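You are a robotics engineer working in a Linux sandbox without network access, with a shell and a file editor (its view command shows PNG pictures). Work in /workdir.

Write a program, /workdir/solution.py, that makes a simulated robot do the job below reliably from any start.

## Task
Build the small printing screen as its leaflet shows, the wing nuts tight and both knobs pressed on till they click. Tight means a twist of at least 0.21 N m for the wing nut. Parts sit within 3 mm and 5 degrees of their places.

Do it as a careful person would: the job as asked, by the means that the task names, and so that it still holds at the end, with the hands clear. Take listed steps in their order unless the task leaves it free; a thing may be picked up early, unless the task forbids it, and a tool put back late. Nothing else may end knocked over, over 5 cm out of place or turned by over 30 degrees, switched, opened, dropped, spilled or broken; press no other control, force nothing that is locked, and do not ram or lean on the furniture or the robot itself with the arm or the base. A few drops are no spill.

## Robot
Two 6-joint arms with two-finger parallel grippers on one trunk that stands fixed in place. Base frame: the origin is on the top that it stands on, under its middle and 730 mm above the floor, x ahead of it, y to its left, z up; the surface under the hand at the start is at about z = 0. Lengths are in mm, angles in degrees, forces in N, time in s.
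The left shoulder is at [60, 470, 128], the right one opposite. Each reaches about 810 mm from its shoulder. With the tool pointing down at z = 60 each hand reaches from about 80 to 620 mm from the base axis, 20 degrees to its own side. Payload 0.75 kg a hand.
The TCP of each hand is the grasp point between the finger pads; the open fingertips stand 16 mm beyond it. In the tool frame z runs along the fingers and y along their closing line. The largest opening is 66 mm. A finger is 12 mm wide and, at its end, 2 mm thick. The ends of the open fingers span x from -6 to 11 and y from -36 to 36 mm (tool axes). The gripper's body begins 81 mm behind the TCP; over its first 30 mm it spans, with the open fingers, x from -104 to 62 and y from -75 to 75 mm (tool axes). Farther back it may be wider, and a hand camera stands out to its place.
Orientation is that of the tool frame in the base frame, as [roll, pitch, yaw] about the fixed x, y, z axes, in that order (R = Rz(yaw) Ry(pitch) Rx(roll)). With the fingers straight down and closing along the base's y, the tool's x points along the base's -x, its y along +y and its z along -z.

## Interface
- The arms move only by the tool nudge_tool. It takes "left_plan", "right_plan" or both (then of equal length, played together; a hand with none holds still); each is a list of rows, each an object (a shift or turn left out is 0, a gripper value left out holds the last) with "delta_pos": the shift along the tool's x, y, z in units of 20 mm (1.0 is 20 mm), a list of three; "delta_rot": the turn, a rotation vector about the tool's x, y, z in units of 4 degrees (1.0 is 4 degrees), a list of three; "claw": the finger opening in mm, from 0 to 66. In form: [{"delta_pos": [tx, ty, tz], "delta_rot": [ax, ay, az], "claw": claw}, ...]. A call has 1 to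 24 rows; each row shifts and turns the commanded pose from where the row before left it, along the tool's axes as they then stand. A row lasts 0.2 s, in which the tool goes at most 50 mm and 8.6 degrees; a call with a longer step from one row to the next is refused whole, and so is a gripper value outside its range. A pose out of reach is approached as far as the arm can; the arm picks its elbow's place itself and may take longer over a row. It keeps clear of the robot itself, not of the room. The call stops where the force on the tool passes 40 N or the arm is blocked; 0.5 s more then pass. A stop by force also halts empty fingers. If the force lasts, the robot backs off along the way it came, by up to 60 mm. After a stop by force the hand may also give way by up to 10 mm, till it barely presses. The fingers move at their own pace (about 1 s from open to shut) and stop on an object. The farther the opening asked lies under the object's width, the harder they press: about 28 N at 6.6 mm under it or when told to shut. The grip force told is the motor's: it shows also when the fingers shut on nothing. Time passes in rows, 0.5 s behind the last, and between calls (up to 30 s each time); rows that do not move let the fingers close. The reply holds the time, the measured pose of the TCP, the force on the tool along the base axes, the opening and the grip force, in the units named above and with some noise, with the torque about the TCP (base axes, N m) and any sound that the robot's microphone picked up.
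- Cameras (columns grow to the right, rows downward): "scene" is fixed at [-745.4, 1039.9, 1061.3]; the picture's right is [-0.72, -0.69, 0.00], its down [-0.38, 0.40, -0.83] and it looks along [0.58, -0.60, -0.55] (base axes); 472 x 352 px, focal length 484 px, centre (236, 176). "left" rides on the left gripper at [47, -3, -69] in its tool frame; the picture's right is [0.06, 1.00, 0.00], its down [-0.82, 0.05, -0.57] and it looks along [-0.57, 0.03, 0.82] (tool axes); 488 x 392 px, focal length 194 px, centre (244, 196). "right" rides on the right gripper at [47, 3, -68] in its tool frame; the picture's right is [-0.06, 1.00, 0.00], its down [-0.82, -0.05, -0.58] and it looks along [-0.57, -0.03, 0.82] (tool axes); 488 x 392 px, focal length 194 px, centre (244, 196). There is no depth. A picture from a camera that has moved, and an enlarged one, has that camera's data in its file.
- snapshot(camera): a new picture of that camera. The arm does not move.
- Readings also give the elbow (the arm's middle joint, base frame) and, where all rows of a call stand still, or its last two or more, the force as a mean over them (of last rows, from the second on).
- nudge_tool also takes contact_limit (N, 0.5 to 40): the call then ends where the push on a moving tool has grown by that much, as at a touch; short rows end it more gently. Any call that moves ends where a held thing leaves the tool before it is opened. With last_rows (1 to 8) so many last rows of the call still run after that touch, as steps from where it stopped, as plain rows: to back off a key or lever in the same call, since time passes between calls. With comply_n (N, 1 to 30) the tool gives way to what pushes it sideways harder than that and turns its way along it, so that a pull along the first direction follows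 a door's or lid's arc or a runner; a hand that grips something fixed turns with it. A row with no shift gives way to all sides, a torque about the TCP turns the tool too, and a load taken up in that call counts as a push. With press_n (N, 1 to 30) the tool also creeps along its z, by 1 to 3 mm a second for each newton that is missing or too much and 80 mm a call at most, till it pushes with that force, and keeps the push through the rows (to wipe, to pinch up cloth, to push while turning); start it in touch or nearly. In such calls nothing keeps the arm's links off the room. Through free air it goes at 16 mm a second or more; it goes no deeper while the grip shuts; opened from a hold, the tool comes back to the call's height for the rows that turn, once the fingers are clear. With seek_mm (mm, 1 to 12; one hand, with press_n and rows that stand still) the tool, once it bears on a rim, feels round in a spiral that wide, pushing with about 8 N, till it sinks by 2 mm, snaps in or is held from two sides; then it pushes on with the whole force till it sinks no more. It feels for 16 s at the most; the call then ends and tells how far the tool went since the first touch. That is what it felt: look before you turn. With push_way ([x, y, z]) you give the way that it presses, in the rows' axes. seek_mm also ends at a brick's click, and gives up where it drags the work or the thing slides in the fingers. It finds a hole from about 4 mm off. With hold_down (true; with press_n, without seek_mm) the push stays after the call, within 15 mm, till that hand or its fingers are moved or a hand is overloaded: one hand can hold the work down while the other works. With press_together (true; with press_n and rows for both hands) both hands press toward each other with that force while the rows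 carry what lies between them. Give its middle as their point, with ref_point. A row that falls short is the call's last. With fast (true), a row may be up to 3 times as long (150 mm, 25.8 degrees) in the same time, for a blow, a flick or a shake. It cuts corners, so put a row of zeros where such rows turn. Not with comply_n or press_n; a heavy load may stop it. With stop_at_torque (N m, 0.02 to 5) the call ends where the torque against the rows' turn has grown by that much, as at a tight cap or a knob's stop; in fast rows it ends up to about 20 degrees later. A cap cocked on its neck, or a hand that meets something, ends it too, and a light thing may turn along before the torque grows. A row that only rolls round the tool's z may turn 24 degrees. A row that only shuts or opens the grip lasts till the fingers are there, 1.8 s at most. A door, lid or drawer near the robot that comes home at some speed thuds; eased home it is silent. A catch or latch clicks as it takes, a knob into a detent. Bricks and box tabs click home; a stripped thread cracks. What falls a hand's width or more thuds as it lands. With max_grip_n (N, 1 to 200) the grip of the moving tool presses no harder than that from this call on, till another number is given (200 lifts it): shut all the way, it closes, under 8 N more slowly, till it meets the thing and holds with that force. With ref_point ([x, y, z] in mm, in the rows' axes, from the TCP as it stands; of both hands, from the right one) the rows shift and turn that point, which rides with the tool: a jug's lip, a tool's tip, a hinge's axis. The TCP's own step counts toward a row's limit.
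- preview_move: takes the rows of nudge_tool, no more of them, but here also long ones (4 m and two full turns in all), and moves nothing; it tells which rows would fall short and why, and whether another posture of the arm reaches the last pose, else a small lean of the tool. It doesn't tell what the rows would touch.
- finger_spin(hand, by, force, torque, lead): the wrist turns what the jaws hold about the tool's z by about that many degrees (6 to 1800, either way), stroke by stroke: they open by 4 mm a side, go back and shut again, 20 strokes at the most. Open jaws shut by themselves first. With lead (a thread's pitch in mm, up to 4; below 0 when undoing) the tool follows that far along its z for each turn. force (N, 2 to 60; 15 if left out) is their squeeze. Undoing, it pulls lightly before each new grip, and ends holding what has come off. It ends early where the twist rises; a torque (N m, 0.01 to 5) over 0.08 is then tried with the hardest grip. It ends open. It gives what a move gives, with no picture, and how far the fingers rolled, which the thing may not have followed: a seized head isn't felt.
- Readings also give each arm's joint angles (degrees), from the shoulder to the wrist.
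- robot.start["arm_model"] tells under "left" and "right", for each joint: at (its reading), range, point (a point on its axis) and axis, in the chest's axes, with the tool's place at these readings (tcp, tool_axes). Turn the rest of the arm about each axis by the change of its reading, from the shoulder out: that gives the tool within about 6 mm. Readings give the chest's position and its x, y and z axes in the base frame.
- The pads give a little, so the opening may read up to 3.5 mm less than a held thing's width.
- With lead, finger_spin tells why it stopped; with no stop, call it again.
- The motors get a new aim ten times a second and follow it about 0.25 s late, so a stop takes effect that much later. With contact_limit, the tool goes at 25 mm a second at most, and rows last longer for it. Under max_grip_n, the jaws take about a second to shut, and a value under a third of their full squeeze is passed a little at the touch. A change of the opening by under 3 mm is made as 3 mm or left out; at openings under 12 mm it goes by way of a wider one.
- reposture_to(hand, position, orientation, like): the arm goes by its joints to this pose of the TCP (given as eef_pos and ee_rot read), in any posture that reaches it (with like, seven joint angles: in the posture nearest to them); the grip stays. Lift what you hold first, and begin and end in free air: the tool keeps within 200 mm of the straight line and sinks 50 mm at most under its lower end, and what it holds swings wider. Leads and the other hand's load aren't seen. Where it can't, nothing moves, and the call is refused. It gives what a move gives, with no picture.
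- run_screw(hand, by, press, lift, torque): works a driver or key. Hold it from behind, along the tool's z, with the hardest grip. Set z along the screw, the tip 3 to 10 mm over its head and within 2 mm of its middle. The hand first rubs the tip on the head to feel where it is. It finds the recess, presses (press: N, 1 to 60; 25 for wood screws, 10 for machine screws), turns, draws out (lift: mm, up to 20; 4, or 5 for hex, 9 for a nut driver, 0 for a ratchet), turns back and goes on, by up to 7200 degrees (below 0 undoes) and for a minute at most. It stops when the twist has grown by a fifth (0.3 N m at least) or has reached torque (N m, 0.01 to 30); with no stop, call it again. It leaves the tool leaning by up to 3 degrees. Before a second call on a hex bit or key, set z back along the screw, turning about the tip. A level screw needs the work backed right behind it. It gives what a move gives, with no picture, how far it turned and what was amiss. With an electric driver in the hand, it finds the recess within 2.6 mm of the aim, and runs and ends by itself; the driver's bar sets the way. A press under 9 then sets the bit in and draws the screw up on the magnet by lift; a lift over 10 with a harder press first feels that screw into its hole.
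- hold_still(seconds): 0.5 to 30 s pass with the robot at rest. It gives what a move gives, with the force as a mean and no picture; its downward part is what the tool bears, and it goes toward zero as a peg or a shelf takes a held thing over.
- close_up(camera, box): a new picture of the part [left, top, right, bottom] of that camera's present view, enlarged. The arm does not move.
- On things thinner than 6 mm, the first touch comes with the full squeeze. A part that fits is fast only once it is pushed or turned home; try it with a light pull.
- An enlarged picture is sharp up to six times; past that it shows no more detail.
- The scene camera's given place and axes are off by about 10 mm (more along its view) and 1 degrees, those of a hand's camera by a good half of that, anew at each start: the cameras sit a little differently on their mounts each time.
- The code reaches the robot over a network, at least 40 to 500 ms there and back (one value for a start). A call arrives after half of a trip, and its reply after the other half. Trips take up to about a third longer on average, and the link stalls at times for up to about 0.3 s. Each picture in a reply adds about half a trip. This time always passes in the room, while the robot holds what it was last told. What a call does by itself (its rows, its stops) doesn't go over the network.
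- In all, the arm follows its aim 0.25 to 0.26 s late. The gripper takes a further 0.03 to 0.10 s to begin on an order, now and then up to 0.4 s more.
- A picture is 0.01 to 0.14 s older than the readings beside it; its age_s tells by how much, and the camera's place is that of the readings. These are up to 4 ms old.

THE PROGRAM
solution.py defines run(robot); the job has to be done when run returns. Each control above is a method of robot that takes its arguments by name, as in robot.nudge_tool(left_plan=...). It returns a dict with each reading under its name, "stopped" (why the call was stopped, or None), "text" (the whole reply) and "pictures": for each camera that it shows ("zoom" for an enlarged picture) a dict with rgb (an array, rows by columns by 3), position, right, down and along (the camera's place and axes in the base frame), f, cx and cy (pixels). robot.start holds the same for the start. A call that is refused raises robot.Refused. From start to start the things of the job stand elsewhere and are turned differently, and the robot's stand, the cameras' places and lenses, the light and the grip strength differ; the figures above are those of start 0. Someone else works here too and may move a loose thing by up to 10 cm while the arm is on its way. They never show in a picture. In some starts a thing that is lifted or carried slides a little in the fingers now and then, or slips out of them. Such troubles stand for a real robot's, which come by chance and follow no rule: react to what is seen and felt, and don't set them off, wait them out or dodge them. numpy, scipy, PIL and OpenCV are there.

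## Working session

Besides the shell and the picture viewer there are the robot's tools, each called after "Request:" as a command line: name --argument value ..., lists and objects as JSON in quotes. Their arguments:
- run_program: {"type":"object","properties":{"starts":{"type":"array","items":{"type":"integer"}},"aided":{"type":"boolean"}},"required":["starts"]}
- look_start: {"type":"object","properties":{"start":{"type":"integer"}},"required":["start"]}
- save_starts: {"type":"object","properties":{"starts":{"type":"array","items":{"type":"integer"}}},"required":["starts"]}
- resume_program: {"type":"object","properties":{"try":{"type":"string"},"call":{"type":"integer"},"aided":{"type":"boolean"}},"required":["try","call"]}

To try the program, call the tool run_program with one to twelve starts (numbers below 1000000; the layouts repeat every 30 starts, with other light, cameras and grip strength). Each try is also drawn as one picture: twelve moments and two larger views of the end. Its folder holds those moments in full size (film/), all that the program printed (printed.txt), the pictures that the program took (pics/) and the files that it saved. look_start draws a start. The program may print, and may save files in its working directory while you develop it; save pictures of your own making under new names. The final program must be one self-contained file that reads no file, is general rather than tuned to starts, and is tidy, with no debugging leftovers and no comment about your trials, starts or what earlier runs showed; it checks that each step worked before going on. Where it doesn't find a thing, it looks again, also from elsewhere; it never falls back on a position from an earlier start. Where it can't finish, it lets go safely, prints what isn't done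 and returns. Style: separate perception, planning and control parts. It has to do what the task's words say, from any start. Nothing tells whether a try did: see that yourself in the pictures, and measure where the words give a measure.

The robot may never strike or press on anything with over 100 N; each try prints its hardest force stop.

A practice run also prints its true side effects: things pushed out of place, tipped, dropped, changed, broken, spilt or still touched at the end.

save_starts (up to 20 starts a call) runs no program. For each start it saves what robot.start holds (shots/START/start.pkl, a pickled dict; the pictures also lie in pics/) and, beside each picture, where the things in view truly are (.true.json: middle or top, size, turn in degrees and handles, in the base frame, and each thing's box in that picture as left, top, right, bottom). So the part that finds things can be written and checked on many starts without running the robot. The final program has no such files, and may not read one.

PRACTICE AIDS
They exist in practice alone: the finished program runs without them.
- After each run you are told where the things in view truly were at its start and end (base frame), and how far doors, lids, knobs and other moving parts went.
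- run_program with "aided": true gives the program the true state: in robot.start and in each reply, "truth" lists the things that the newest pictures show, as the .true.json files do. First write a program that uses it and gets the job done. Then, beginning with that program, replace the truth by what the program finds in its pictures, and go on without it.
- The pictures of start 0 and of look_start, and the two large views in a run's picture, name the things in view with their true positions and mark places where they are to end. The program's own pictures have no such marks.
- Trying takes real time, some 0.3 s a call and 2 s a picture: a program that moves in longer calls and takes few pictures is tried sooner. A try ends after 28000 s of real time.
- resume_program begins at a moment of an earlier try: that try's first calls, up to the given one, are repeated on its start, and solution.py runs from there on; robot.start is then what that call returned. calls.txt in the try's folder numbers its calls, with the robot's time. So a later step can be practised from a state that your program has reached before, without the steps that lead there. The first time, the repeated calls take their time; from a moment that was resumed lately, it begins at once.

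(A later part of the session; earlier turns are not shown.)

```bash
cd /workdir && sed -n 1,300p src/i_skills.py
```

```text
# ======================================================================================
# Control: looking at, taking, carrying and placing parts
# ======================================================================================

NUT_GRIP_HEIGHT = 18.5
TWIST_WANTED = 0.38
STEADYING_FORCE = 10.0
MOST_DIPS = 14


class Missed(Exception):
    """A step did not turn out as planned; the parts must be looked for again."""


def around(T, kind, margin=9.0):
    """Points round a part, to frame a close-up."""
    return apply(T, kind.middle + (kind.corners - kind.middle) * (1 + 2 * margin / kind.size))


def pin_tips(kind, goal):
    return apply(goal, pin_places(kind) + (0, 0, kind.drop + 10 * (kind is SHORT_BAR)))


def round_point(p, half):
    """Points round a place, to frame a close-up."""
    return p + half * np.array(list(itertools.product((-1, 1), repeat=3)))


def level_x(tool):
    """The level direction from the fingers toward the camera's side."""
    return unit(tool[:3, 0] * (1, 1, 0))


class Hand:
    """The skills of one arm."""

    def __init__(self, arm, scene):
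        self.arm, self.scene, self.side, self.room = arm, scene, arm.side, arm.room
        self.part, self.held, self.width, self.origin = None, None, 0.0, None
        self.parked = False

    # ---- moving ----

    def load(self):
        tips = fingertips(round(self.arm.gap))
        return tips if self.part is None else np.vstack([tips, apply(self.held, self.part.kind.corners)])

    def raised(self, tool, height=CARRY_HEIGHT):
        """The pose over this one at which fingers and load are at least this high, and a bar somewhat higher."""
        height += 14 * bool(self.part and self.part.kind in BARS)
        return self.arm.above(tool, max(0, height - apply(tool, self.load())[:, 2].min()))

    def rise(self, height=CARRY_HEIGHT):
        arm = self.arm
        if not arm.in_step:
            arm.sync()
        if self.raised(arm.tool, height)[2, 3] > arm.tool[2, 3] + 4:
            arm.line(self.raised(arm.tool, height))

    def travel(self, goal, claw=None):
        """Goes up, over everything, and down to the goal."""
        arm, self.parked = self.arm, False
        miss = pose_error(goal, arm.tool)
        if norm(miss[:2]) > 15 or norm(miss[3:]) > 8 or not arm.in_step:
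            self.rise()
            arm.swing(self.raised(goal), 30.0, claw=claw, load=self.load())
            arm.sync()
        if norm(pose_error(goal, arm.tool)) > 2.5 or claw is not None and abs(arm.gap - claw) > 2:
            arm.line(goal, claw=claw)

    def park(self):
        if not self.parked:
            self.rise(115)
            self.arm.swing(from_shoulder(self.side, 14, 320, 230), load=self.load())
            self.parked = True

    # ---- looking ----

    def check_pose(self, part, least=0.5):
        """Fits a part's pose anew from where the hand is; tells whether it was there."""
        kind = part.kind
        picture = self.arm.look() if kind in BARS else self.arm.look_closely(around(part.pose, kind, 11))
        fit = refit(picture, kind, part.pose, self.scene.before(part))
        keep('check', picture, (kind.model, fit.pose))
        note('check', kind.name, fit.quality, fit.count, pose_error(fit.pose, part.pose))
        if fit.quality > least:
            part.pose = fit.pose
        return fit.quality > least

    def inspect(self, part, view):
        """Finds out what a roughly known small part is and how it lies; tells whether one was there."""
        p, scene = part.middle, self.scene
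        self.travel(view, 66)
        picture = self.arm.look_closely(p + WASHER.corners * (2.8, 2.8, 8) - (0, 0, 10))
        found = small_part_at(picture, p, scene.floors_near(p), part.kind, scene.blockers([part], -1.0))
        keep('inspect', picture, *([(found.kind.model, found.pose)] if found else []))
        note('inspect', self.side, part.kind.name, p, *([found.kind.name, found.middle - p, tilt_of(found.pose)] if found else []))
        if found:
            part.kind, part.pose, part.seen_closely = found.kind, found.pose, True
        return bool(found)

    def measure_hold(self, pictures):
        """Fits where the part sits between the fingers."""
        fit = fit_in_fingers([picture.relative_to(picture.tool) for picture in pictures], self.part.kind, self.held)
        keep('hold', pictures[-1].relative_to(pictures[-1].tool), (self.part.kind.model, fit.pose))
        note('hold', fit.quality, fit.count, pose_error(fit.pose, self.held))
        if fit.quality > 0.35:
            self.held = fit.pose
        return fit.quality > 0.35

    def frame_of_hold(self):
        """Points that frame the held part for a close-up; of a bar, the end beyond the fingers."""
        kind, now = self.part.kind, self.arm.tool @ self.held
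        far_end = min(apply(now, pin_places(kind)), key=lambda p: p @ level_x(self.arm.tool))
        return round_point(far_end + 12 * UP, 18) if kind in BARS else around(now, kind, 7)

    def look_at_hold(self):
        self.check_hold()
        wide = [self.arm.look()] if self.part.kind in BARS else []
        return self.measure_hold(wide + [self.arm.look_closely(self.frame_of_hold())])

    def things_before_panel(self, modelled):
        held = [(self.part.kind.model, self.arm.tool @ self.held, 0.7)] if self.part else []
        return held + self.scene.blockers([self.part] + modelled)

    def measure_panel(self, pictures):
        """Fits the panel's pose as this arm sees it from here."""
        scene = self.scene
        model, modelled = scene.assembly()
        blockers, start = self.things_before_panel(modelled), levelled(scene.panel, 0)
        search = (6, 4, 3, 2, 1.2, 0.7, 0.4)
        fit = fit_model(pictures, model, start, (0.5, 0.5, 3, 5, 5, 2), search, None, blockers)
        if fit.quality < 0.75:
            starts = [shift(x, y) @ start for x, y in rectangle(7, 7)] + [start @ pose(rot_z(turn)) for turn in (-4, 4)]
            again = best_fit(pictures, model, starts, (0.5, 0.5, 4, 8, 8, 2), search, blockers)
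            fit = again if again.quality > fit.quality + 0.05 else fit
        keep('panel', pictures[0], (model, fit.pose))
        note('panel', fit.quality, fit.count, pose_error(fit.pose, start))
        if fit.quality < 0.45:
            raise Missed("the panel is not where it was")
        scene.move_panel(fit.pose)

    # ---- taking and letting go ----

    def grasp(self, part, grip):
        """Shuts the fingers on a part, after a last look at it from just above."""
        arm, kind, before = self.arm, part.kind, part.pose
        self.travel(arm.above(grip.tool_for(before), 45), grip.opening)
        if not self.check_pose(part):
            part.seen_closely = kind in BARS
            raise Missed(f"a {kind.name} is not where it was")
        if abs(pose_error(part.pose, before)[5]) > 20 and kind not in (WASHER, KNOB):
            raise Missed(f"a {kind.name} has been turned")
        tool = shift(*(part.middle - apply(before, kind.middle))) @ grip.tool_for(before)
        if kind in BARS or kind is NUT:
            tool = turned_about(part.middle, rot_z(pose_error(part.pose, before)[5])) @ tool
        clear = part.blocks()[0][3] + 4 - apply(tool, fingertips(grip.opening))[:, 2].min()
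        arm.come_down(tool, 1.8 if kind in BARS else 1.2, clear, 1.5 * grip.touch)
        if grip.touch:
            arm.relax()
        note('at grip', pose_error(tool, arm.tool))
        arm.set_grip(0)
        note('gripped', arm.gap, arm.squeeze, pose_error(tool, arm.tool))
        if not grip.holds(arm.gap):
            raise Missed(f"the fingers did not close on a {kind.name}")
        self.part, self.width, self.origin = part, arm.gap, part.pose
        self.held = squared(kind, inverse(arm.tool) @ part.pose)

    def take(self, part, grip):
        """Lifts a part; a bar may sag in the fingers and is then lifted higher."""
        self.grasp(part, grip)
        self.rise()
        self.width = self.arm.gap if abs(self.arm.gap - self.width) < 5 else self.width
        self.check_hold()
        if part.kind in BARS:
            self.look_at_hold()
            self.rise()

    def check_hold(self):
        if abs(self.arm.gap - self.width) > 3.5:
            self.part = None
            raise Missed("a part slipped out of the fingers")

    def release(self, spare=13):
        self.part.pose = self.arm.tool @ self.held
        self.part = None
        self.arm.set_grip(min(self.width + spare, 66))

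    def put(self, goal, look=True):
        """Sets the held part down so that it has this pose when it is let go."""
        arm, kind, planned = self.arm, self.part.kind, goal @ inverse(self.held)
        floor = self.scene.floor_under(apply(goal, kind.middle), [self.part])
        self.travel(arm.above(planned, 30))
        if look:
            self.look_at_hold()
        for share in (1, 0.66, 0.33, 0):
            tool = blend(planned, goal @ inverse(self.held), share)
            lowest = min(kind.model.lowest(tool @ self.held), apply(tool, fingertips(round(arm.gap)))[:, 2].min())
            tool = shift(z=floor - lowest) @ tool
            if self.room.reachable(self.side, tool, 1):
                break
        arm.come_down(tool, 3.0, beyond=1.5)
        note('put', share, pose_error(tool, arm.tool), 'tilt', tilt_of(arm.tool @ self.held))
        arm.relax()
        tipping = kind in BARS and abs(tool[2, 1]) > 0.45
        self.release(8 if tipping else 13)
        if tipping:
            self.back_out()
        self.rise()

    def back_out(self):
        """Draws a banked hand level away from a bar: the upper finger tips it over, the lower one slides out."""
        arm = self.arm
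        away = -unit(arm.tool[:3, 1] * (1, 1, 0)) * np.sign(arm.tool[2, 1])
        for distance in (38, 28, 18):
            goal = shift(*distance * away + 2 * UP) @ arm.tool
            if self.room.reachable(self.side, goal, 1):
                return arm.line(goal, 6)

    def pull_panel(self, bar, grip, goal):
        """Slides the panel to a goal by one of its bars."""
        arm, scene = self.arm, self.scene
        self.grasp(bar, grip)
        self.part, start = None, levelled(scene.panel, 0)
        handle = inverse(start) @ shift(z=2) @ arm.tool
        miss = pose_error(goal, start)
        count = int(max(norm(miss[:2]) / 8, abs(miss[5]) / 2)) + 1
        arm.follow([arm.joints(blend(start, goal, t) @ handle) for t in np.r_[0, eased(count)]], rest=1)
        arm.dip(2)
        scene.move_panel(levelled(arm.tool @ inverse(handle), 0))
        arm.set_grip(grip.opening)
        self.rise(100)
        self.measure_panel([arm.look()])

    # ---- mounting ----

    def view_of_pins(self, goal):
        """A pose near a goal from which the camera looks as steeply as it can past the held part at the nearest pin."""
        kind, seated = self.part.kind, goal @ inverse(self.held)
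        over, ahead = shift(z=kind.drop + (22 if kind in BARS else 16)) @ seated, level_x(seated)
        camera = over @ self.arm.calibration.mount()
        to_tip = max(pin_tips(kind, goal), key=lambda tip: tip @ ahead) - camera[:3, 3]
        slant = max(np.degrees(np.arctan2(-camera[:3, 2] @ ahead, -camera[2, 2])) - 35, -12 * (kind in BARS))
        along = to_tip @ ahead - to_tip[2] * np.tan(np.radians(slant))
        if kind in BARS:
            inward = unit((self.scene.panel - goal)[:3, 3] * (1, 1, 0))
            offsets = [share * along * ahead + aside * inward for share in (1, 0.7, 0) for aside in (26, -26)]
        else:
            offsets = [min(share * along, -17) * ahead for share in (1, 0.7, 0)]
        views = (shift(*offset) @ over for offset in offsets)
        return next((view for view in views if self.room.reachable(self.side, view, 1)), self.arm.above(seated, kind.drop + 22))

    def aim(self, seat):
        """Measures the held part and its pins from one place; `seat` is its goal in the panel's frame.

        Returns that goal as this arm sees it.
        """
        kind, arm, scene = self.part.kind, self.arm, self.scene
        self.travel(self.view_of_pins(scene.panel @ seat))
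        self.check_hold()
        pictures = [arm.look()]
        self.measure_panel(pictures)
        goal = scene.panel @ seat
        subjects = [round_point(tip, 9) for tip in pin_tips(kind, goal) if pictures[0].inside(pictures[0].project(tip), 8)]
        pictures += [arm.look_closely(points) for points in subjects + [self.frame_of_hold()]]
        if not self.measure_hold([pictures[0], pictures[-1]]):
            raise Missed(f"the {kind.name} in the fingers can't be made out")
        carriers = scene.mounted(SHORT_BAR) if kind is KNOB else []
        hiding = [(kind.model, arm.tool @ self.held, 0.7)] + scene.blockers([self.part] + carriers, 0.0)
        spread = (0.1, 0.1, 0.4 if kind in BARS else 0.01, 1.2, 1.2, 1.0 if kind in BARS else 0.05)
        starts = [goal] + [shift(x, y) @ goal for x, y in rectangle(1.3, 1.3)]
        fit = best_fit(pictures[1:-1], kind.pins, starts, spread, (2, 1.3, 0.8, 0.5, 0.3), hiding)
        keep('pins', pictures[1], (kind.pins, fit.pose))
        keep('pinsb', pictures[-2], (kind.pins, fit.pose))
        note('pins', len(pictures) - 2, fit.quality, fit.count, pose_error(fit.pose, goal))
        return fit.pose if fit.quality > 0.45 else goal

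    def heights_over(self, goal):
        """How far the held part is above its goal, at each pin."""
        places = pin_places(self.part.kind)
        return (apply(self.arm.tool @ self.held, places) - apply(goal, places))[:, 2]

    def set_on_pins(self, goal):
        """Lines the held part up just above the pins and dips it onto them."""
        arm, kind = self.arm, self.part.kind
        entry = shift(z=kind.drop) @ goal @ inverse(self.held)
        pins = apply(self.held, pin_places(kind))
        arm.line(arm.swung_up(entry, 20 if kind in BARS else 14))
        arm.settle(arm.swung_up(entry, 6 if kind in (NUT, KNOB) else 5), 0.7 if kind in BARS else 0.45, pins)
        arm.dip(self.heights_over(goal).mean() - kind.drop + (1 if kind is NUT else 5.5))

    def pins_entered(self, goal):
        """For each pin, whether the held part has sunk below its tip."""
        self.look_at_hold()
        note('on pins', self.heights_over(goal) - self.part.kind.drop, tilt_of(self.arm.tool @ self.held))
        return (self.heights_over(goal) < self.part.kind.drop - 1.5) & (tilt_of(self.arm.tool @ self.held) < 10)

    def slide_to(self, T):
        """Moves the held part, or the place where it was held, straight to a pose."""
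        self.arm.line(T @ inverse(self.held), 6)
```

```bash
cd /workdir && sed -n 300,560p src/i_skills.py
```

```text
        self.arm.line(T @ inverse(self.held), 6)
        note('slid', pose_error(self.arm.tool @ self.held, T))

    def hanging_bar(self, goal):
        """The pose of a bar that has been let go on its studs, and how high its ends are over its goal."""
        kind = self.part.kind
        ends = pin_places(kind)
        heights = [(0, 0), (9, 9), (9, 0), (0, 9), (18, 18), (18, 0), (0, 18)]
        starts = [goal @ pose(rot_y(np.degrees(b - a) / (2 * ends[0, 0])), (0, 0, (a + b) / 2)) for a, b in heights]
        picture = self.arm.look()
        fit = best_fit([picture], kind.model, starts, (1.5, 1.5, 2, 3, 3, 3), (5, 3, 2, 1.2, 0.7, 0.4))
        keep('ends', picture, (kind.model, fit.pose))
        note('ends', fit.quality, (apply(fit.pose, ends) - apply(goal, ends))[:, 2], pose_error(fit.pose, goal)[:2])
        return fit.pose, (apply(fit.pose, ends) - apply(goal, ends))[:, 2]

    def seat_bar(self, goal):
        """Lets a bar slide down its studs, pushed outward so that the laps' shoulders clear each other.

        Where an end catches, the bar is lifted a little and pushed away from that end as well.
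        """
        arm, kind = self.arm, self.part.kind
        push = outward = unit((goal - self.scene.panel)[:3, 3] * (1, 1, 0))
        if kind is LONG_BAR:
            self.slide_to(shift(z=14) @ goal)
        height = self.heights_over(goal).mean()
        lifted = shift(z=4 if kind is LONG_BAR and height < 16.5 else height) @ goal
        for attempt in range(4):
            self.slide_to(shift(*4.5 * push) @ lifted)
            arm.set_grip(self.width + 16)
            caught, ends = self.hanging_bar(goal)
            if ends.max() < 3.5:
                return True
            way = np.sign(ends[1] - ends[0]) if abs(ends[1] - ends[0]) > 4 else (-1) ** attempt
            push, lifted = outward + way * goal[:3, 0], shift(z=3.5) @ caught
            self.slide_to(shift(z=-1) @ caught)
            arm.set_grip(0)
            self.held = squared(kind, inverse(arm.tool) @ caught)
            self.slide_to(lifted)
        return False

    def click_in(self, went_too_far):
        """Pushes harder and harder till a click is heard; tells whether one was."""
        arm = self.arm
        for force in range(4, 33, 4):
            if "snap" in arm.sounds or went_too_far() or arm.push > 32:
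                break
            arm.dip(1.5, force)
        note('pushed', force, arm.sounds, arm.reply[self.side + "_contact_force"])
        arm.relax()
        return "snap" in arm.sounds

    def hangs_on_thread(self, goal):
        """Whether the washer has stayed close under the held wing nut as that was lifted."""
        arm = self.arm
        self.check_hold()
        picture = arm.look_closely(around(arm.tool @ self.held, NUT, 12) - 3 * UP)
        self.measure_hold([picture])
        nut = arm.tool @ self.held
        starts = [levelled(T, z) for T in (goal, nut) for z in (goal[2, 3] - WASHER_HEIGHT, nut[2, 3] - 6)]
        washer = best_fit([picture], WASHER.model, starts, (1, 1, 0.01, 1, 1, 2), (3, 2, 1.2, 0.7, 0.4), [(NUT.model, nut, 0.5)])
        keep('lift', picture, (NUT.model, nut), (WASHER.model, washer.pose))
        note('lifted', pose_error(nut, goal)[:3], 'washer', washer.quality, (nut - washer.pose)[:3, 3], arm.push)
        apart = nut[:3, 3] - washer.pose[:3, 3]
        return apart[2] < 9.5 and norm(apart[:2]) < 3.5 if washer.quality > 0.45 else arm.push < -5.5

    def start_nut(self, goal):
        """Turns the held wing nut on the stud's tip, and tries with a light pull whether it has caught."""
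        arm = self.arm
        middle, half = arm.slack(arm.q)
        arm.send([arm.q + middle + (0, half[1] / 2, 0, 0, 0, 0)])
        angle = min(120 - arm.q[5], 240)
        if arm.roll(angle, 15):
            raise Missed("a wing nut did not go on its thread")
        down = arm.tool
        for lift in (7, 10):
            arm.line(shift(z=lift) @ arm.tool)
            if self.hangs_on_thread(goal):
                arm.line(down)
                return True
        if arm.roll(-angle):
            raise Blocked("the hand can't turn back")
        return False

    def bring_home(self, goal):
        """Takes the held part from its pins' tips as far down as it goes in the grip; tells at which pins it went."""
        part = self.part
        if part.kind is NUT:
            return np.array([self.start_nut(goal)])
        entered = self.pins_entered(goal)
        if part.kind in BARS and entered.all():
            return entered & self.seat_bar(goal)
        if part.kind in BARS:
            heights = self.heights_over(goal) - part.kind.drop
            return (heights < -3.5) & (heights < heights.max() - 3)
        if entered.all() and part.kind is KNOB:
            self.arm.sounds = ""
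            self.slide_to(shift(z=2) @ goal)
            part.fast = self.click_in(lambda: self.heights_over(goal)[0] < -4)
        return entered

    def find_pins(self, seat):
        """Dips the held part here and there round its measured pins till it goes on them."""
        arm, kind, search = self.arm, self.part.kind, PinSearch(self.part.kind)
        lever = np.radians(pin_places(kind)[0, 0]) or 1.0
        for _ in range(MOST_DIPS):
            measured, offset = self.aim(seat), search.best_offset()
            if kind is NUT and (tilt_of(self.held) < 173 or norm(self.held[:2, 3]) > 3.3):
                raise Missed("a wing nut sits askew in the fingers")
            axes = rot_z(yaw_of(measured if kind in BARS else arm.tool))
            goal = shift(*axes[:, :2] @ offset[:2]) @ measured @ pose(rot_z(offset[2] / lever))
            self.set_on_pins(goal)
            landed = pose_error(arm.tool @ self.held, measured)
            landed = np.r_[landed[:3] @ axes[:, :2], landed[5] * lever * (kind in BARS)]
            note('offset', offset, 'landed', landed)
            went_in = self.bring_home(goal)
            if went_in.all():
                return
            search.learn((offset + landed) / 2, went_in)
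            arm.line(arm.above(arm.tool, max(kind.drop + 8 - self.heights_over(goal).min(), 0)))
        raise Missed(f"a {kind.name} did not go on")

    def mount(self, index, seat):
        """Puts the held part on the seat with this index; `seat` is its goal in the panel's frame."""
        part = self.part
        self.find_pins(seat)
        self.arm.relax()
        self.release()
        part.seat = index
        self.rise()
        if not self.sits_right(part):
            part.seat, part.fast, part.seen_closely = None, False, False
            raise Missed(f"a {part.kind.name} does not sit right")
        part.fast |= part.kind in (*BARS, WASHER)

    def sits_right(self, part):
        """Looks whether a part is on its seat; a wing nut may still be high on its thread."""
        kind, scene = part.kind, self.scene
        scene.snap_to_seat(part)
        self.measure_panel([self.arm.look()])
        seen = self.check_pose(part, 0.35) and scene.is_at_seat(part, part.seat)
        note('sits', seen, pose_error(part.pose, scene.seat_pose(kind, part.seat)))
        scene.snap_to_seat(part)
        return seen

    # ---- making fast ----

    def press_on(self, tool):
        """Brings the shut fingertips down on something whose place is tied to the panel."""
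        arm, on_panel = self.arm, inverse(self.scene.panel) @ tool
        self.travel(arm.above(tool, 50), 44)
        self.measure_panel([arm.look()])
        tool = self.scene.panel @ on_panel
        arm.set_grip(0)
        arm.come_down(tool, 1.8, 12, 1)
        note('press on', pose_error(tool, arm.tool))

    def keep_pressing(self):
        if self.arm.push < 0.6 * STEADYING_FORCE:
            self.arm.dip(1, STEADYING_FORCE)
            note('helper', self.arm.push)

    def press_knob(self, knob, tool):
        """Presses a knob home from above."""
        self.arm.sounds = ""
        self.press_on(tool)
        clicked = self.click_in(lambda: self.arm.tool[2, 3] < tool[2, 3] - 6)
        self.rise(90)
        self.arm.set_grip(44)
        knob.fast = True
        if not (self.sits_right(knob) or clicked):
            knob.seat, knob.fast = None, False
            raise Missed("a knob did not click home")

    def over_nut(self, nut, across, height, wrist):
        """The upright tool over a nut, turned by `across` to its wings, with the wrist as near this angle as may be."""
        tools = [tool_pose(nut.pose[:3, 3] + (0, 0, height), yaw_of(nut.pose) + across + flip) for flip in (0, 180)]
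        return min(tools, key=lambda tool: abs(solve_joints(self.side, tool)[5] - wrist))

    def find_nut(self, nut, tool):
        """Turns the open hand to a pose's heading and measures the nut from there."""
        arm = self.arm
        turn = solve_joints(self.side, tool)[5] - solve_joints(self.side, arm.tool)[5]
        if abs(turn) > 3 and arm.roll(turn):
            raise Blocked("the hand can't turn back")
        if not self.check_pose(nut, 0.45):
            raise Missed("a wing nut is not on its stud")
        nut.pose = levelled(nut.pose)

    def close_in(self, tool, across):
        """Brings the open fingers round a nut, unless they are there already."""
        arm = self.arm
        miss = pose_error(tool, arm.tool)
        if abs(miss[5]) > 4 and arm.roll(-miss[5]):
            raise Blocked("the hand can't turn to a wing nut")
        if norm(miss[:2]) > across or abs(miss[2]) > 1.5 or norm(miss[3:5]) > 2:
            arm.come_down(tool, 0.7 * across, min(-miss[2], 22))

    def turn_with(self, nut, action):
        """Does something with the fingers shut on a nut, and keeps track of how far that has turned."""
        arm = self.arm
        arm.set_grip(0)
        before = arm.q[5]
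        result = action()
        angle = arm.q[5] - before
        nut.pose = shift(z=-angle / 360) @ nut.pose @ pose(rot_z(-angle))
        note('turned', angle, arm.gap, arm.torque, arm.reply[self.side + "_contact_force"])
        if arm.in_step:
            arm.relax()
        arm.set_grip(44)
        if not arm.in_step:
            arm.sync()
        return result

    def spin_nut(self, nut):
        """Half a turn by the wings' tips; tells whether the nut met resistance."""
        arm = self.arm
        self.find_nut(nut, self.over_nut(nut, 90, NUT_GRIP_HEIGHT, -65))
        tool = self.over_nut(nut, 90, NUT_GRIP_HEIGHT, arm.q[5])
        self.close_in(tool, 1.4)
        note('spin', pose_error(tool, arm.tool), 'height', nut.pose[2, 3] - self.scene.seat_pose(NUT, nut.seat)[2, 3])
        return bool(self.turn_with(nut, lambda: arm.roll(min(180, 155 - arm.q[5]), 10, stop_at_torque=0.12)))

    def twist_nut(self, nut):
        """Up to a sixth of a turn by the boss, till the twist is well over the least; returns the twist read."""
        arm = self.arm
        self.find_nut(nut, self.over_nut(nut, -15, NUT_GRIP_HEIGHT, -40))
        tool = self.over_nut(nut, -15, NUT_GRIP_HEIGHT, arm.q[5]) @ shift(x=-3.2)
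        self.close_in(tool, 1.0)

        def twist_harder():
            unloaded, turned_by, twists = arm.torque, 0, [0.0]
            while turned_by < 66 and min(twists[-2:]) < TWIST_WANTED and twists[-1] < TWIST_WANTED + 0.08:
                step = 6 if twists[-1] < 0.2 else 3 if twists[-1] < TWIST_WANTED else 1
                turned_by += step
                if arm.roll(step):
                    break
                twists.append(arm.torque)
            note('twist', arm.gap, unloaded, twists)
            return max(twists)
        return self.turn_with(nut, twist_harder)

    def screw_down(self, nut, steady_frame):
        """Runs a started nut down and tightens it; `steady_frame` is called before each turn."""
        resisting = False
        for _ in range(26):
            steady_frame()
            if not resisting:
                resisting = self.spin_nut(nut)
                continue
            twist_read = self.twist_nut(nut)
            if twist_read >= TWIST_WANTED:
                nut.fast = True
                return
            resisting = twist_read > 0.16
        raise Missed("a wing nut does not get tight")
```

Request:
run_program --starts '[4,7,10,25]'

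```text
start 4: the program ran to its end; ended at 455 s after 383 calls; force stops 0; side effects: none; picture: runs/051_start4/film.png
truly, at the start (base frame, mm): stencil panel middle [413.0, 32.0, 15.0], turned 76.0 degrees; long frame bar middle [167.0, 2.0, 10.0], turned -115.0 degrees; short frame bar middle [436.0, -167.0, 16.0], turned -11.0 degrees; long frame bar middle [342.0, 279.0, 10.0], turned 6.0 degrees; short frame bar middle [400.0, -248.0, 16.0], turned 3.0 degrees; washer middle [332.0, 466.0, 18.0], turned -112.0 degrees; washer middle [309.0, 411.0, 18.0], turned -112.0 degrees; washer middle [397.0, 439.0, 18.0], turned -112.0 degrees; washer middle [374.0, 384.0, 18.0], turned -112.0 degrees; lifting knob middle [251.0, -259.0, 15.0], turned 47.0 degrees; lifting knob middle [460.0, -482.0, 15.0], turned -103.0 degrees; wing nut middle [254.0, -373.0, 7.0], turned -25.0 degrees; wing nut middle [402.0, -351.0, 7.0], turned 20.0 degrees; washer rest middle [353.0, 425.0, 9.0], turned -112.0 degrees; screen leaflet middle [684.0, 20.0, 133.0], turned -90.0 degrees; glue can nozzle middle [450.0, 568.0, 147.0], slid to -0.0 (shut 0.0, open 3.0)
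truly, at the end (base frame, mm): stencil panel middle [412.0, 32.0, 15.0], turned 77.0 degrees; long frame bar middle [496.0, 12.0, 12.0], turned 77.0 degrees; short frame bar middle [236.0, 10.0, 16.0], turned 75.0 degrees; long frame bar middle [328.0, 52.0, 12.0], turned -104.0 degrees; short frame bar middle [385.0, -81.0, 18.0], turned -13.0 degrees; washer middle [332.0, 466.0, 18.0], turned -112.0 degrees; washer middle [309.0, 411.0, 18.0], turned -112.0 degrees; washer middle [374.0, 384.0, 18.0], turned -112.0 degrees; lifting knob middle [251.0, -259.0, 15.0], turned 47.0 degrees; lifting knob middle [460.0, -482.0, 15.0], turned -103.0 degrees; wing nut middle [254.0, -373.0, 7.0], turned -25.0 degrees; wing nut middle [402.0, -351.0, 7.0], turned 20.0 degrees; wing nut middle [109.0, -198.0, 7.0], turned -61.0 degrees; glue can nozzle middle [450.0, 568.0, 147.0], slid to -0.0 (shut 0.0, open 3.0); washer rest middle [353.0, 425.0, 9.0], turned -112.0 degrees; can middle [450.0, 568.0, 68.0], turned -90.0 degrees
truly, parts that move: glue can nozzle slides from 0 (shut) to 3 (open) mm: -0 at the start, -0 to -0 on the way, -0 at the end
Trying again: a short bar is not where it was.
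Not done: 1 of the short bars.
Not done: 4 of the washers.
Not done: 4 of the wing nuts.
Not done: 2 of the knobs.
0, in _plain
    _memo.add(id(o)); return ('@obj',type(o).__name__,id(o),{k:_plain(v) for k,v in o.__dict__.items()})
                                                               ~~~~~~^^^
  File "solution.py", line 3042, in _plain
    if isinstance(o,list): return [_plain(v) for v in o]
                                   ~~~~~~^^^
  File "solution.py", line 3043, in _plain
    if isinstance(o,tuple) and any(hasattr(v,'__dict__') and not isinstance(v,np.ndarray) for v in o): raise TypeError(o)
                                                                                                       ^^^^^^^^^^^^^^^^^^
TypeError: (<<run_path>.Kind object at 0x7f51953af610>, array([230.,  10.]))

start 7: the program ran to its end; ended at 646 s after 568 calls; force stops 0; side effects: none; picture: runs/051_start7/film.png
truly, at the start (base frame, mm): stencil panel middle [298.0, 8.0, 15.0], turned 158.0 degrees; long frame bar middle [271.0, 230.0, 10.0], turned -7.0 degrees; short frame bar middle [414.0, -190.0, 16.0], turned -2.0 degrees; long frame bar middle [515.0, 111.0, 10.0], turned -77.0 degrees; short frame bar middle [385.0, -245.0, 16.0], turned -2.0 degrees; washer middle [487.0, 421.0, 18.0], turned -117.0 degrees; washer middle [460.0, 367.0, 18.0], turned -117.0 degrees; washer middle [550.0, 389.0, 18.0], turned -117.0 degrees; washer middle [522.0, 335.0, 18.0], turned -117.0 degrees; lifting knob middle [194.0, -240.0, 15.0], turned -158.0 degrees; lifting knob middle [311.0, -482.0, 15.0], turned 72.0 degrees; wing nut middle [255.0, -323.0, 7.0], turned -94.0 degrees; wing nut middle [210.0, -290.0, 7.0], turned -26.0 degrees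; wing nut middle [316.0, -381.0, 7.0], turned 73.0 degrees; screen leaflet middle [670.0, 29.0, 133.0], turned -90.0 degrees; washer rest middle [505.0, 378.0, 9.0], turned -117.0 degrees
truly, at the end (base frame, mm): stencil panel middle [293.0, 2.0, 15.0], turned 178.0 degrees; long frame bar middle [296.0, 88.0, 12.0], turned -2.0 degrees; short frame bar middle [177.0, 5.0, 18.0], turned 88.0 degrees; long frame bar middle [290.0, -85.0, 12.0], turned -2.0 degrees; short frame bar middle [409.0, -2.0, 18.0], turned 88.0 degrees; washer middle [411.0, 84.0, 23.0], turned -151.0 degrees; washer middle [406.0, -88.0, 23.0], turned -179.0 degrees; lifting knob middle [194.0, -240.0, 15.0], turned -158.0 degrees; lifting knob middle [311.0, -482.0, 15.0], turned 72.0 degrees; wing nut middle [518.0, -315.0, 7.0], turned -121.0 degrees; wing nut middle [255.0, -323.0, 7.0], turned -94.0 degrees; wing nut middle [210.0, -290.0, 7.0], turned -26.0 degrees; wing nut middle [386.0, -289.0, 9.0], turned -60.0 degrees; glue can nozzle middle [450.0, 568.0, 147.0], slid to -0.0 (shut 0.0, open 3.0); can middle [450.0, 568.0, 68.0], turned -90.0 degrees; washer rest middle [505.0, 378.0, 9.0], turned -117.0 degrees
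truly, parts that move: glue can nozzle slides from 0 (shut) to 3 (open) mm: -0 at the start, -0 to -0 on the way, -0 at the end
Not done: 4 of the wing nuts.
Not done: 2 of the knobs.
 in _plain
    _memo.add(id(o)); return ('@obj',type(o).__name__,id(o),{k:_plain(v) for k,v in o.__dict__.items()})
                                                               ~~~~~~^^^
  File "solution.py", line 3042, in _plain
    if isinstance(o,list): return [_plain(v) for v in o]
                                   ~~~~~~^^^
  File "solution.py", line 3043, in _plain
    if isinstance(o,tuple) and any(hasattr(v,'__dict__') and not isinstance(v,np.ndarray) for v in o): raise TypeError(o)
                                                                                                       ^^^^^^^^^^^^^^^^^^
TypeError: (<<run_path>.Kind object at 0x7f547c614c30>, array([ 390., -290.]))

start 10: the program ran to its end; ended at 585 s after 524 calls; force stops 0; side effects: none; picture: runs/051_start10/film.png
truly, at the start (base frame, mm): stencil panel middle [313.0, -61.0, 15.0], turned -93.0 degrees; long frame bar middle [393.0, 128.0, 10.0], turned 4.0 degrees; short frame bar middle [483.0, -46.0, 16.0], turned 89.0 degrees; long frame bar middle [349.0, 211.0, 10.0], turned 8.0 degrees; short frame bar middle [429.0, -395.0, 16.0], turned -165.0 degrees; washer middle [292.0, 377.0, 18.0], turned -107.0 degrees; washer middle [275.0, 320.0, 18.0], turned -107.0 degrees; washer middle [359.0, 357.0, 18.0], turned -107.0 degrees; washer middle [342.0, 300.0, 18.0], turned -107.0 degrees; lifting knob middle [492.0, -498.0, 15.0], turned -34.0 degrees; lifting knob middle [309.0, -518.0, 15.0], turned 142.0 degrees; wing nut middle [163.0, -592.0, 7.0], turned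 16.0 degrees; wing nut middle [152.0, -261.0, 7.0], turned -105.0 degrees; wing nut middle [384.0, -530.0, 7.0], turned 176.0 degrees; wing nut middle [465.0, -191.0, 7.0], turned -97.0 degrees; screen leaflet middle [647.0, -16.0, 133.0], turned -89.0 degrees
truly, at the end (base frame, mm): stencil panel middle [312.0, -61.0, 15.0], turned -93.0 degrees; long frame bar middle [399.0, -66.0, 12.0], turned 87.0 degrees; short frame bar middle [319.0, 55.0, 18.0], turned -3.0 degrees; long frame bar middle [226.0, -56.0, 12.0], turned -93.0 degrees; short frame bar middle [306.0, -178.0, 18.0], turned 177.0 degrees; washer middle [305.0, -8.0, 3.0], turned -139.0 degrees; washer middle [404.0, 50.0, 23.0], turned -141.0 degrees; washer middle [219.0, -172.0, 23.0], turned 5.0 degrees; washer middle [233.0, 60.0, 23.0], turned -174.0 degrees; lifting knob middle [492.0, -498.0, 15.0], turned -34.0 degrees; lifting knob middle [309.0, -518.0, 15.0], turned 142.0 degrees; wing nut middle [152.0, -261.0, 7.0], turned -105.0 degrees; wing nut middle [384.0, -530.0, 7.0], turned 176.0 degrees; wing nut middle [465.0, -191.0, 7.0], turned -97.0 degrees; glue can nozzle middle [450.0, 468.0, 147.0], slid to -0.0 (shut 0.0, open 3.0); can middle [450.0, 468.0, 68.0], turned -90.0 degrees
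truly, parts that move: glue can nozzle slides from 0 (shut) to 3 (open) mm: -0 at the start, -0 to -0 on the way, -0 at the end
Not done: 1 of the washers.
Not done: 4 of the wing nuts.
Not done: 2 of the knobs.
0, in _plain
    _memo.add(id(o)); return ('@obj',type(o).__name__,id(o),{k:_plain(v) for k,v in o.__dict__.items()})
                                                               ~~~~~~^^^
  File "solution.py", line 3042, in _plain
    if isinstance(o,list): return [_plain(v) for v in o]
                                   ~~~~~~^^^
  File "solution.py", line 3043, in _plain
    if isinstance(o,tuple) and any(hasattr(v,'__dict__') and not isinstance(v,np.ndarray) for v in o): raise TypeError(o)
                                                                                                       ^^^^^^^^^^^^^^^^^^
TypeError: (<<run_path>.Kind object at 0x7fce6b1a3750>, array([310., -10.]))

start 25: the program ran to its end; ended at 247 s after 213 calls; force stops 0; side effects: none; picture: runs/051_start25/film.png
truly, at the start (base frame, mm): stencil panel middle [221.0, -228.0, 15.0], turned 170.0 degrees; long frame bar middle [402.0, -8.0, 10.0], turned -21.0 degrees; short frame bar middle [467.0, -262.0, 16.0], turned -112.0 degrees; long frame bar middle [380.0, 111.0, 10.0], turned -1.0 degrees; short frame bar middle [252.0, -666.0, 16.0], turned 165.0 degrees; washer middle [208.0, 260.0, 18.0], turned -95.0 degrees; washer middle [203.0, 200.0, 18.0], turned -95.0 degrees; washer middle [277.0, 254.0, 18.0], turned -95.0 degrees; washer middle [273.0, 195.0, 18.0], turned -95.0 degrees; lifting knob middle [400.0, -612.0, 15.0], turned 130.0 degrees; lifting knob middle [372.0, -448.0, 15.0], turned -42.0 degrees; wing nut middle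 [322.0, -523.0, 7.0], turned -8.0 degrees; wing nut middle [190.0, -412.0, 7.0], turned -154.0 degrees; wing nut middle [270.0, -447.0, 7.0], turned 146.0 degrees; wing nut middle [484.0, -631.0, 7.0], turned -35.0 degrees; glue can nozzle middle [450.0, 368.0, 147.0], slid to -0.0 (shut 0.0, open 3.0)
truly, at the end (base frame, mm): stencil panel middle [221.0, -231.0, 15.0], turned 170.0 degrees; long frame bar middle [206.0, -316.0, 12.0], turned -10.0 degrees; short frame bar middle [467.0, -262.0, 16.0], turned -112.0 degrees; long frame bar middle [386.0, -253.0, 10.0], turned 75.0 degrees; short frame bar middle [252.0, -666.0, 16.0], turned 165.0 degrees; washer middle [208.0, 260.0, 18.0], turned -95.0 degrees; washer middle [203.0, 200.0, 18.0], turned -95.0 degrees; washer middle [277.0, 254.0, 18.0], turned -95.0 degrees; washer middle [273.0, 195.0, 18.0], turned -95.0 degrees; lifting knob middle [400.0, -612.0, 15.0], turned 130.0 degrees; lifting knob middle [372.0, -448.0, 15.0], turned -42.0 degrees; wing nut middle [322.0, -523.0, 7.0], turned -8.0 degrees; wing nut middle [190.0, -412.0, 7.0], turned -154.0 degrees; wing nut middle [270.0, -447.0, 7.0], turned 146.0 degrees; wing nut middle [484.0, -631.0, 7.0], turned -35.0 degrees; can middle [450.0, 368.0, 68.0], turned -90.0 degrees
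truly, parts that move: glue can nozzle slides from 0 (shut) to 3 (open) mm: -0 at the start, -0 to -0 on the way, -0 at the end
Not done: 1 of the long bars.
Not done: 2 of the short bars.
Not done: 4 of the washers.
Not done: 4 of the wing nuts.
Not done: 2 of the knobs.
 in _plain
    _memo.add(id(o)); return ('@obj',type(o).__name__,id(o),{k:_plain(v) for k,v in o.__dict__.items()})
                                                               ~~~~~~^^^
  File "solution.py", line 3042, in _plain
    if isinstance(o,list): return [_plain(v) for v in o]
                                   ~~~~~~^^^
  File "solution.py", line 3043, in _plain
    if isinstance(o,tuple) and any(hasattr(v,'__dict__') and not isinstance(v,np.ndarray) for v in o): raise TypeError(o)
                                                                                                       ^^^^^^^^^^^^^^^^^^
TypeError: (<<run_path>.Kind object at 0x7f547f251be0>, array([ 390., -250.]))
```

```bash
cd /workdir && python3 - <<'E'
s=open('dev/wrap.py').read()
s=s.replace("raise TypeError(o)","return ('@tuple',[_plain(v) for v in o])")
s=s.replace("        if o[0]=='@ref':","        if o[0]=='@tuple': return tuple(_build(v) for v in o[1])\n        if o[0]=='@ref':")
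s=s.replace("""    open(f'ck_{PROXY.n:04d}_{name}.bin','wb').write(_zl.compress(_pk.dumps(_plain(job))))""","""    try: open(f'ck_{PROXY.n:04d}_{name}.bin','wb').write(_zl.compress(_pk.dumps(_plain(job))))
    except Exception as e: note('CKFAIL',repr(e)[:100])""")
open('dev/wrap.py','w').write(s)
E
python3 dev/build.py dev/few.py dev/wrap.py; for s in 4 7 10 25; do dev/o.sh 051_start$s; done; dev/n.sh 051_start4 230 400 200 | grep -v settled | head -60
```

```text
; 150 l long.; 195 r long.; 231 r short.; 268 r short; 274 !! a short bar is not where it was; 349 r short; TypeError: !! object at 0x7f51953af610>, array([230., 10]))
; 152 l long.; 191 l long..; 261 r short.; 303 r short.; 349 shift; 386 l washer.; 418 l washer.; 452 l washer.; 484 l washer.; 538 r wing; TypeError: !! object at 0x7f547c614c30>, array([390., -290])
; 156 l long..; 211 l long...; 288 r short.; 322 r short.; 386 l washer.; 412 l washer..; 465 l washer.; 494 l washer; TypeError: !! object at 0x7fce6b1a3750>, array([310., -10]))
; 142 r long.; 180 r long; TypeError: !! object at 0x7f547f251be0>, array([390., -250])
231 panel 0.91 176 [2.4 -0.9 1 0.1 0.4 0.4]
231 check long bar 0.98 292 [0.3 1 0.6 -0.3 -0.2 0]
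231 sits True [0.3 1 0.6 -0.3 -0.2 0]
231 transfer right short bar [395.6 -247.5 16.4] tilt 0.33 -> 1 [378.8 -78.7 3] 0.42 cost 2.81 leans 180.0 179.33
237 check short bar 0.88 311 [-0 0.3 0.8 0.2 0.2 0]
241 at grip [-0.8 1.5 -0.2 0.3 -0.5 0.2]
242 gripped 26.8 29.7 [-0.8 1.5 -0.2 0.3 -0.5 0.2]
244 hold 0.82 552 [-0.1 -0.5 0 -0.1 -0.3 0.1]
250 panel 0.81 89 [-0 0 0.4 0.3 -0.9 -0.3]
250 hold 0.81 552 [0.1 0 -0.1 -0.1 0.1 -0]
250 pins 2 0.87 236 [0.9 0.1 0.6 -0 0 0.2]
260 offset [0 0 0] landed [-0.4 -1.5 -0.2]
260 hold 0.86 554 [0.1 -0 -0 0 0.3 0.1]
260 on pins [-6.5 -4.9] 0.23
263 slid [-0.1 1.8 -0.9 -0.3 0.4 -0.1]
264 ends 0.84 [-0.7 1] [-0.5 -2.3]
268 panel 0.85 177 [0.1 -2.2 0.4 -0.1 0 0.3]
268 check short bar 0.87 306 [-0.3 -0 -0.1 -0.2 -0.1 -0]
268 sits True [-0.3 -0 -0.1 -0.2 -0.1 -0]
268 transfer right short bar [429.8 -166.9 18] tilt 0.84 -> None [230 10 0] 0.0 cost 3.56 leans 180.0 179.16
274 check short bar 0.45 253 [3.8 -27.8 -0.2 -0.6 -0.1 1.8]
274 SETBACK a short bar is not where it was
349 panel again [0.78, 0.76, 0.79, 0.66, 0.78] [-1.5 0.3 0.4 0.2 -0.1 -0.1]
349 strip 222.0 2 0.71 short bar [476.1 -201.6 0.8] 0.69
349 strip 100.0 4 0.13 short bar [422.4 679.3 1] 1.05
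349 spots 0.65[460 -488] 0.62[300 414] 0.61[246 -260] 0.59[390 444] 0.59[366 386] 0.58[322 472] 0.55[398 -350] 0.50[250 -374] 0.47[140 -270] 0.45[104 -198] 0.19[352 88] 0.15[558 -520] 0.09[336 24] 0.0
349 survey [403.8 32.4] 76.75 wall -582.0 short bar[476 -202 17] knob[460 -488 15] washer[300 414 18] knob[246 -260 15] washer[390 444 18] washer[366 386 18] washer[322 472 18] wing nut[398 -350 9] wi
349 transfer right short bar [476 -201.8 16.8] tilt 0.69 -> None [230 10 0] 0.0 cost 3.28 leans 180.0 179.31
356 check short bar 0.89 309 [0.3 -0.2 0.7 -0.2 0.3 0]
360 at grip [-0.2 1 1.2 0.4 -0.7 -0.1]
361 gripped 26.8 30.5 [-0.3 1 1.7 0.4 -0.7 -0.1]
363 hold 0.87 549 [0.4 -0.5 0.1 -0.4 -0.2 0.1]
370 hold 0.88 548 [-1 0.1 0.5 -0.2 0 -0.1]
374 put 1 [0.1 -0.2 1.3 0.4 -0.1 0.2] tilt 0.38
Traceback (most recent call last):
 File "solution.py", line 3075, in run
 File "solution.py", line 2999, in run
 File "solution.py", line 2977, in build
 File "solution.py", line 2965, in do_stage
 File "solution.py", line 3059, in checkpoint
 File "solution.py", line 3040, in _plain
 File "solution.py", line 3040, in _plain
 File "solution.py", line 3042, in _plain
 File "solution.py", line 3043, in _plain
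TypeError: (<<run_path>.Kind object at 0x7f51953af610>, array([230., 10]))
```

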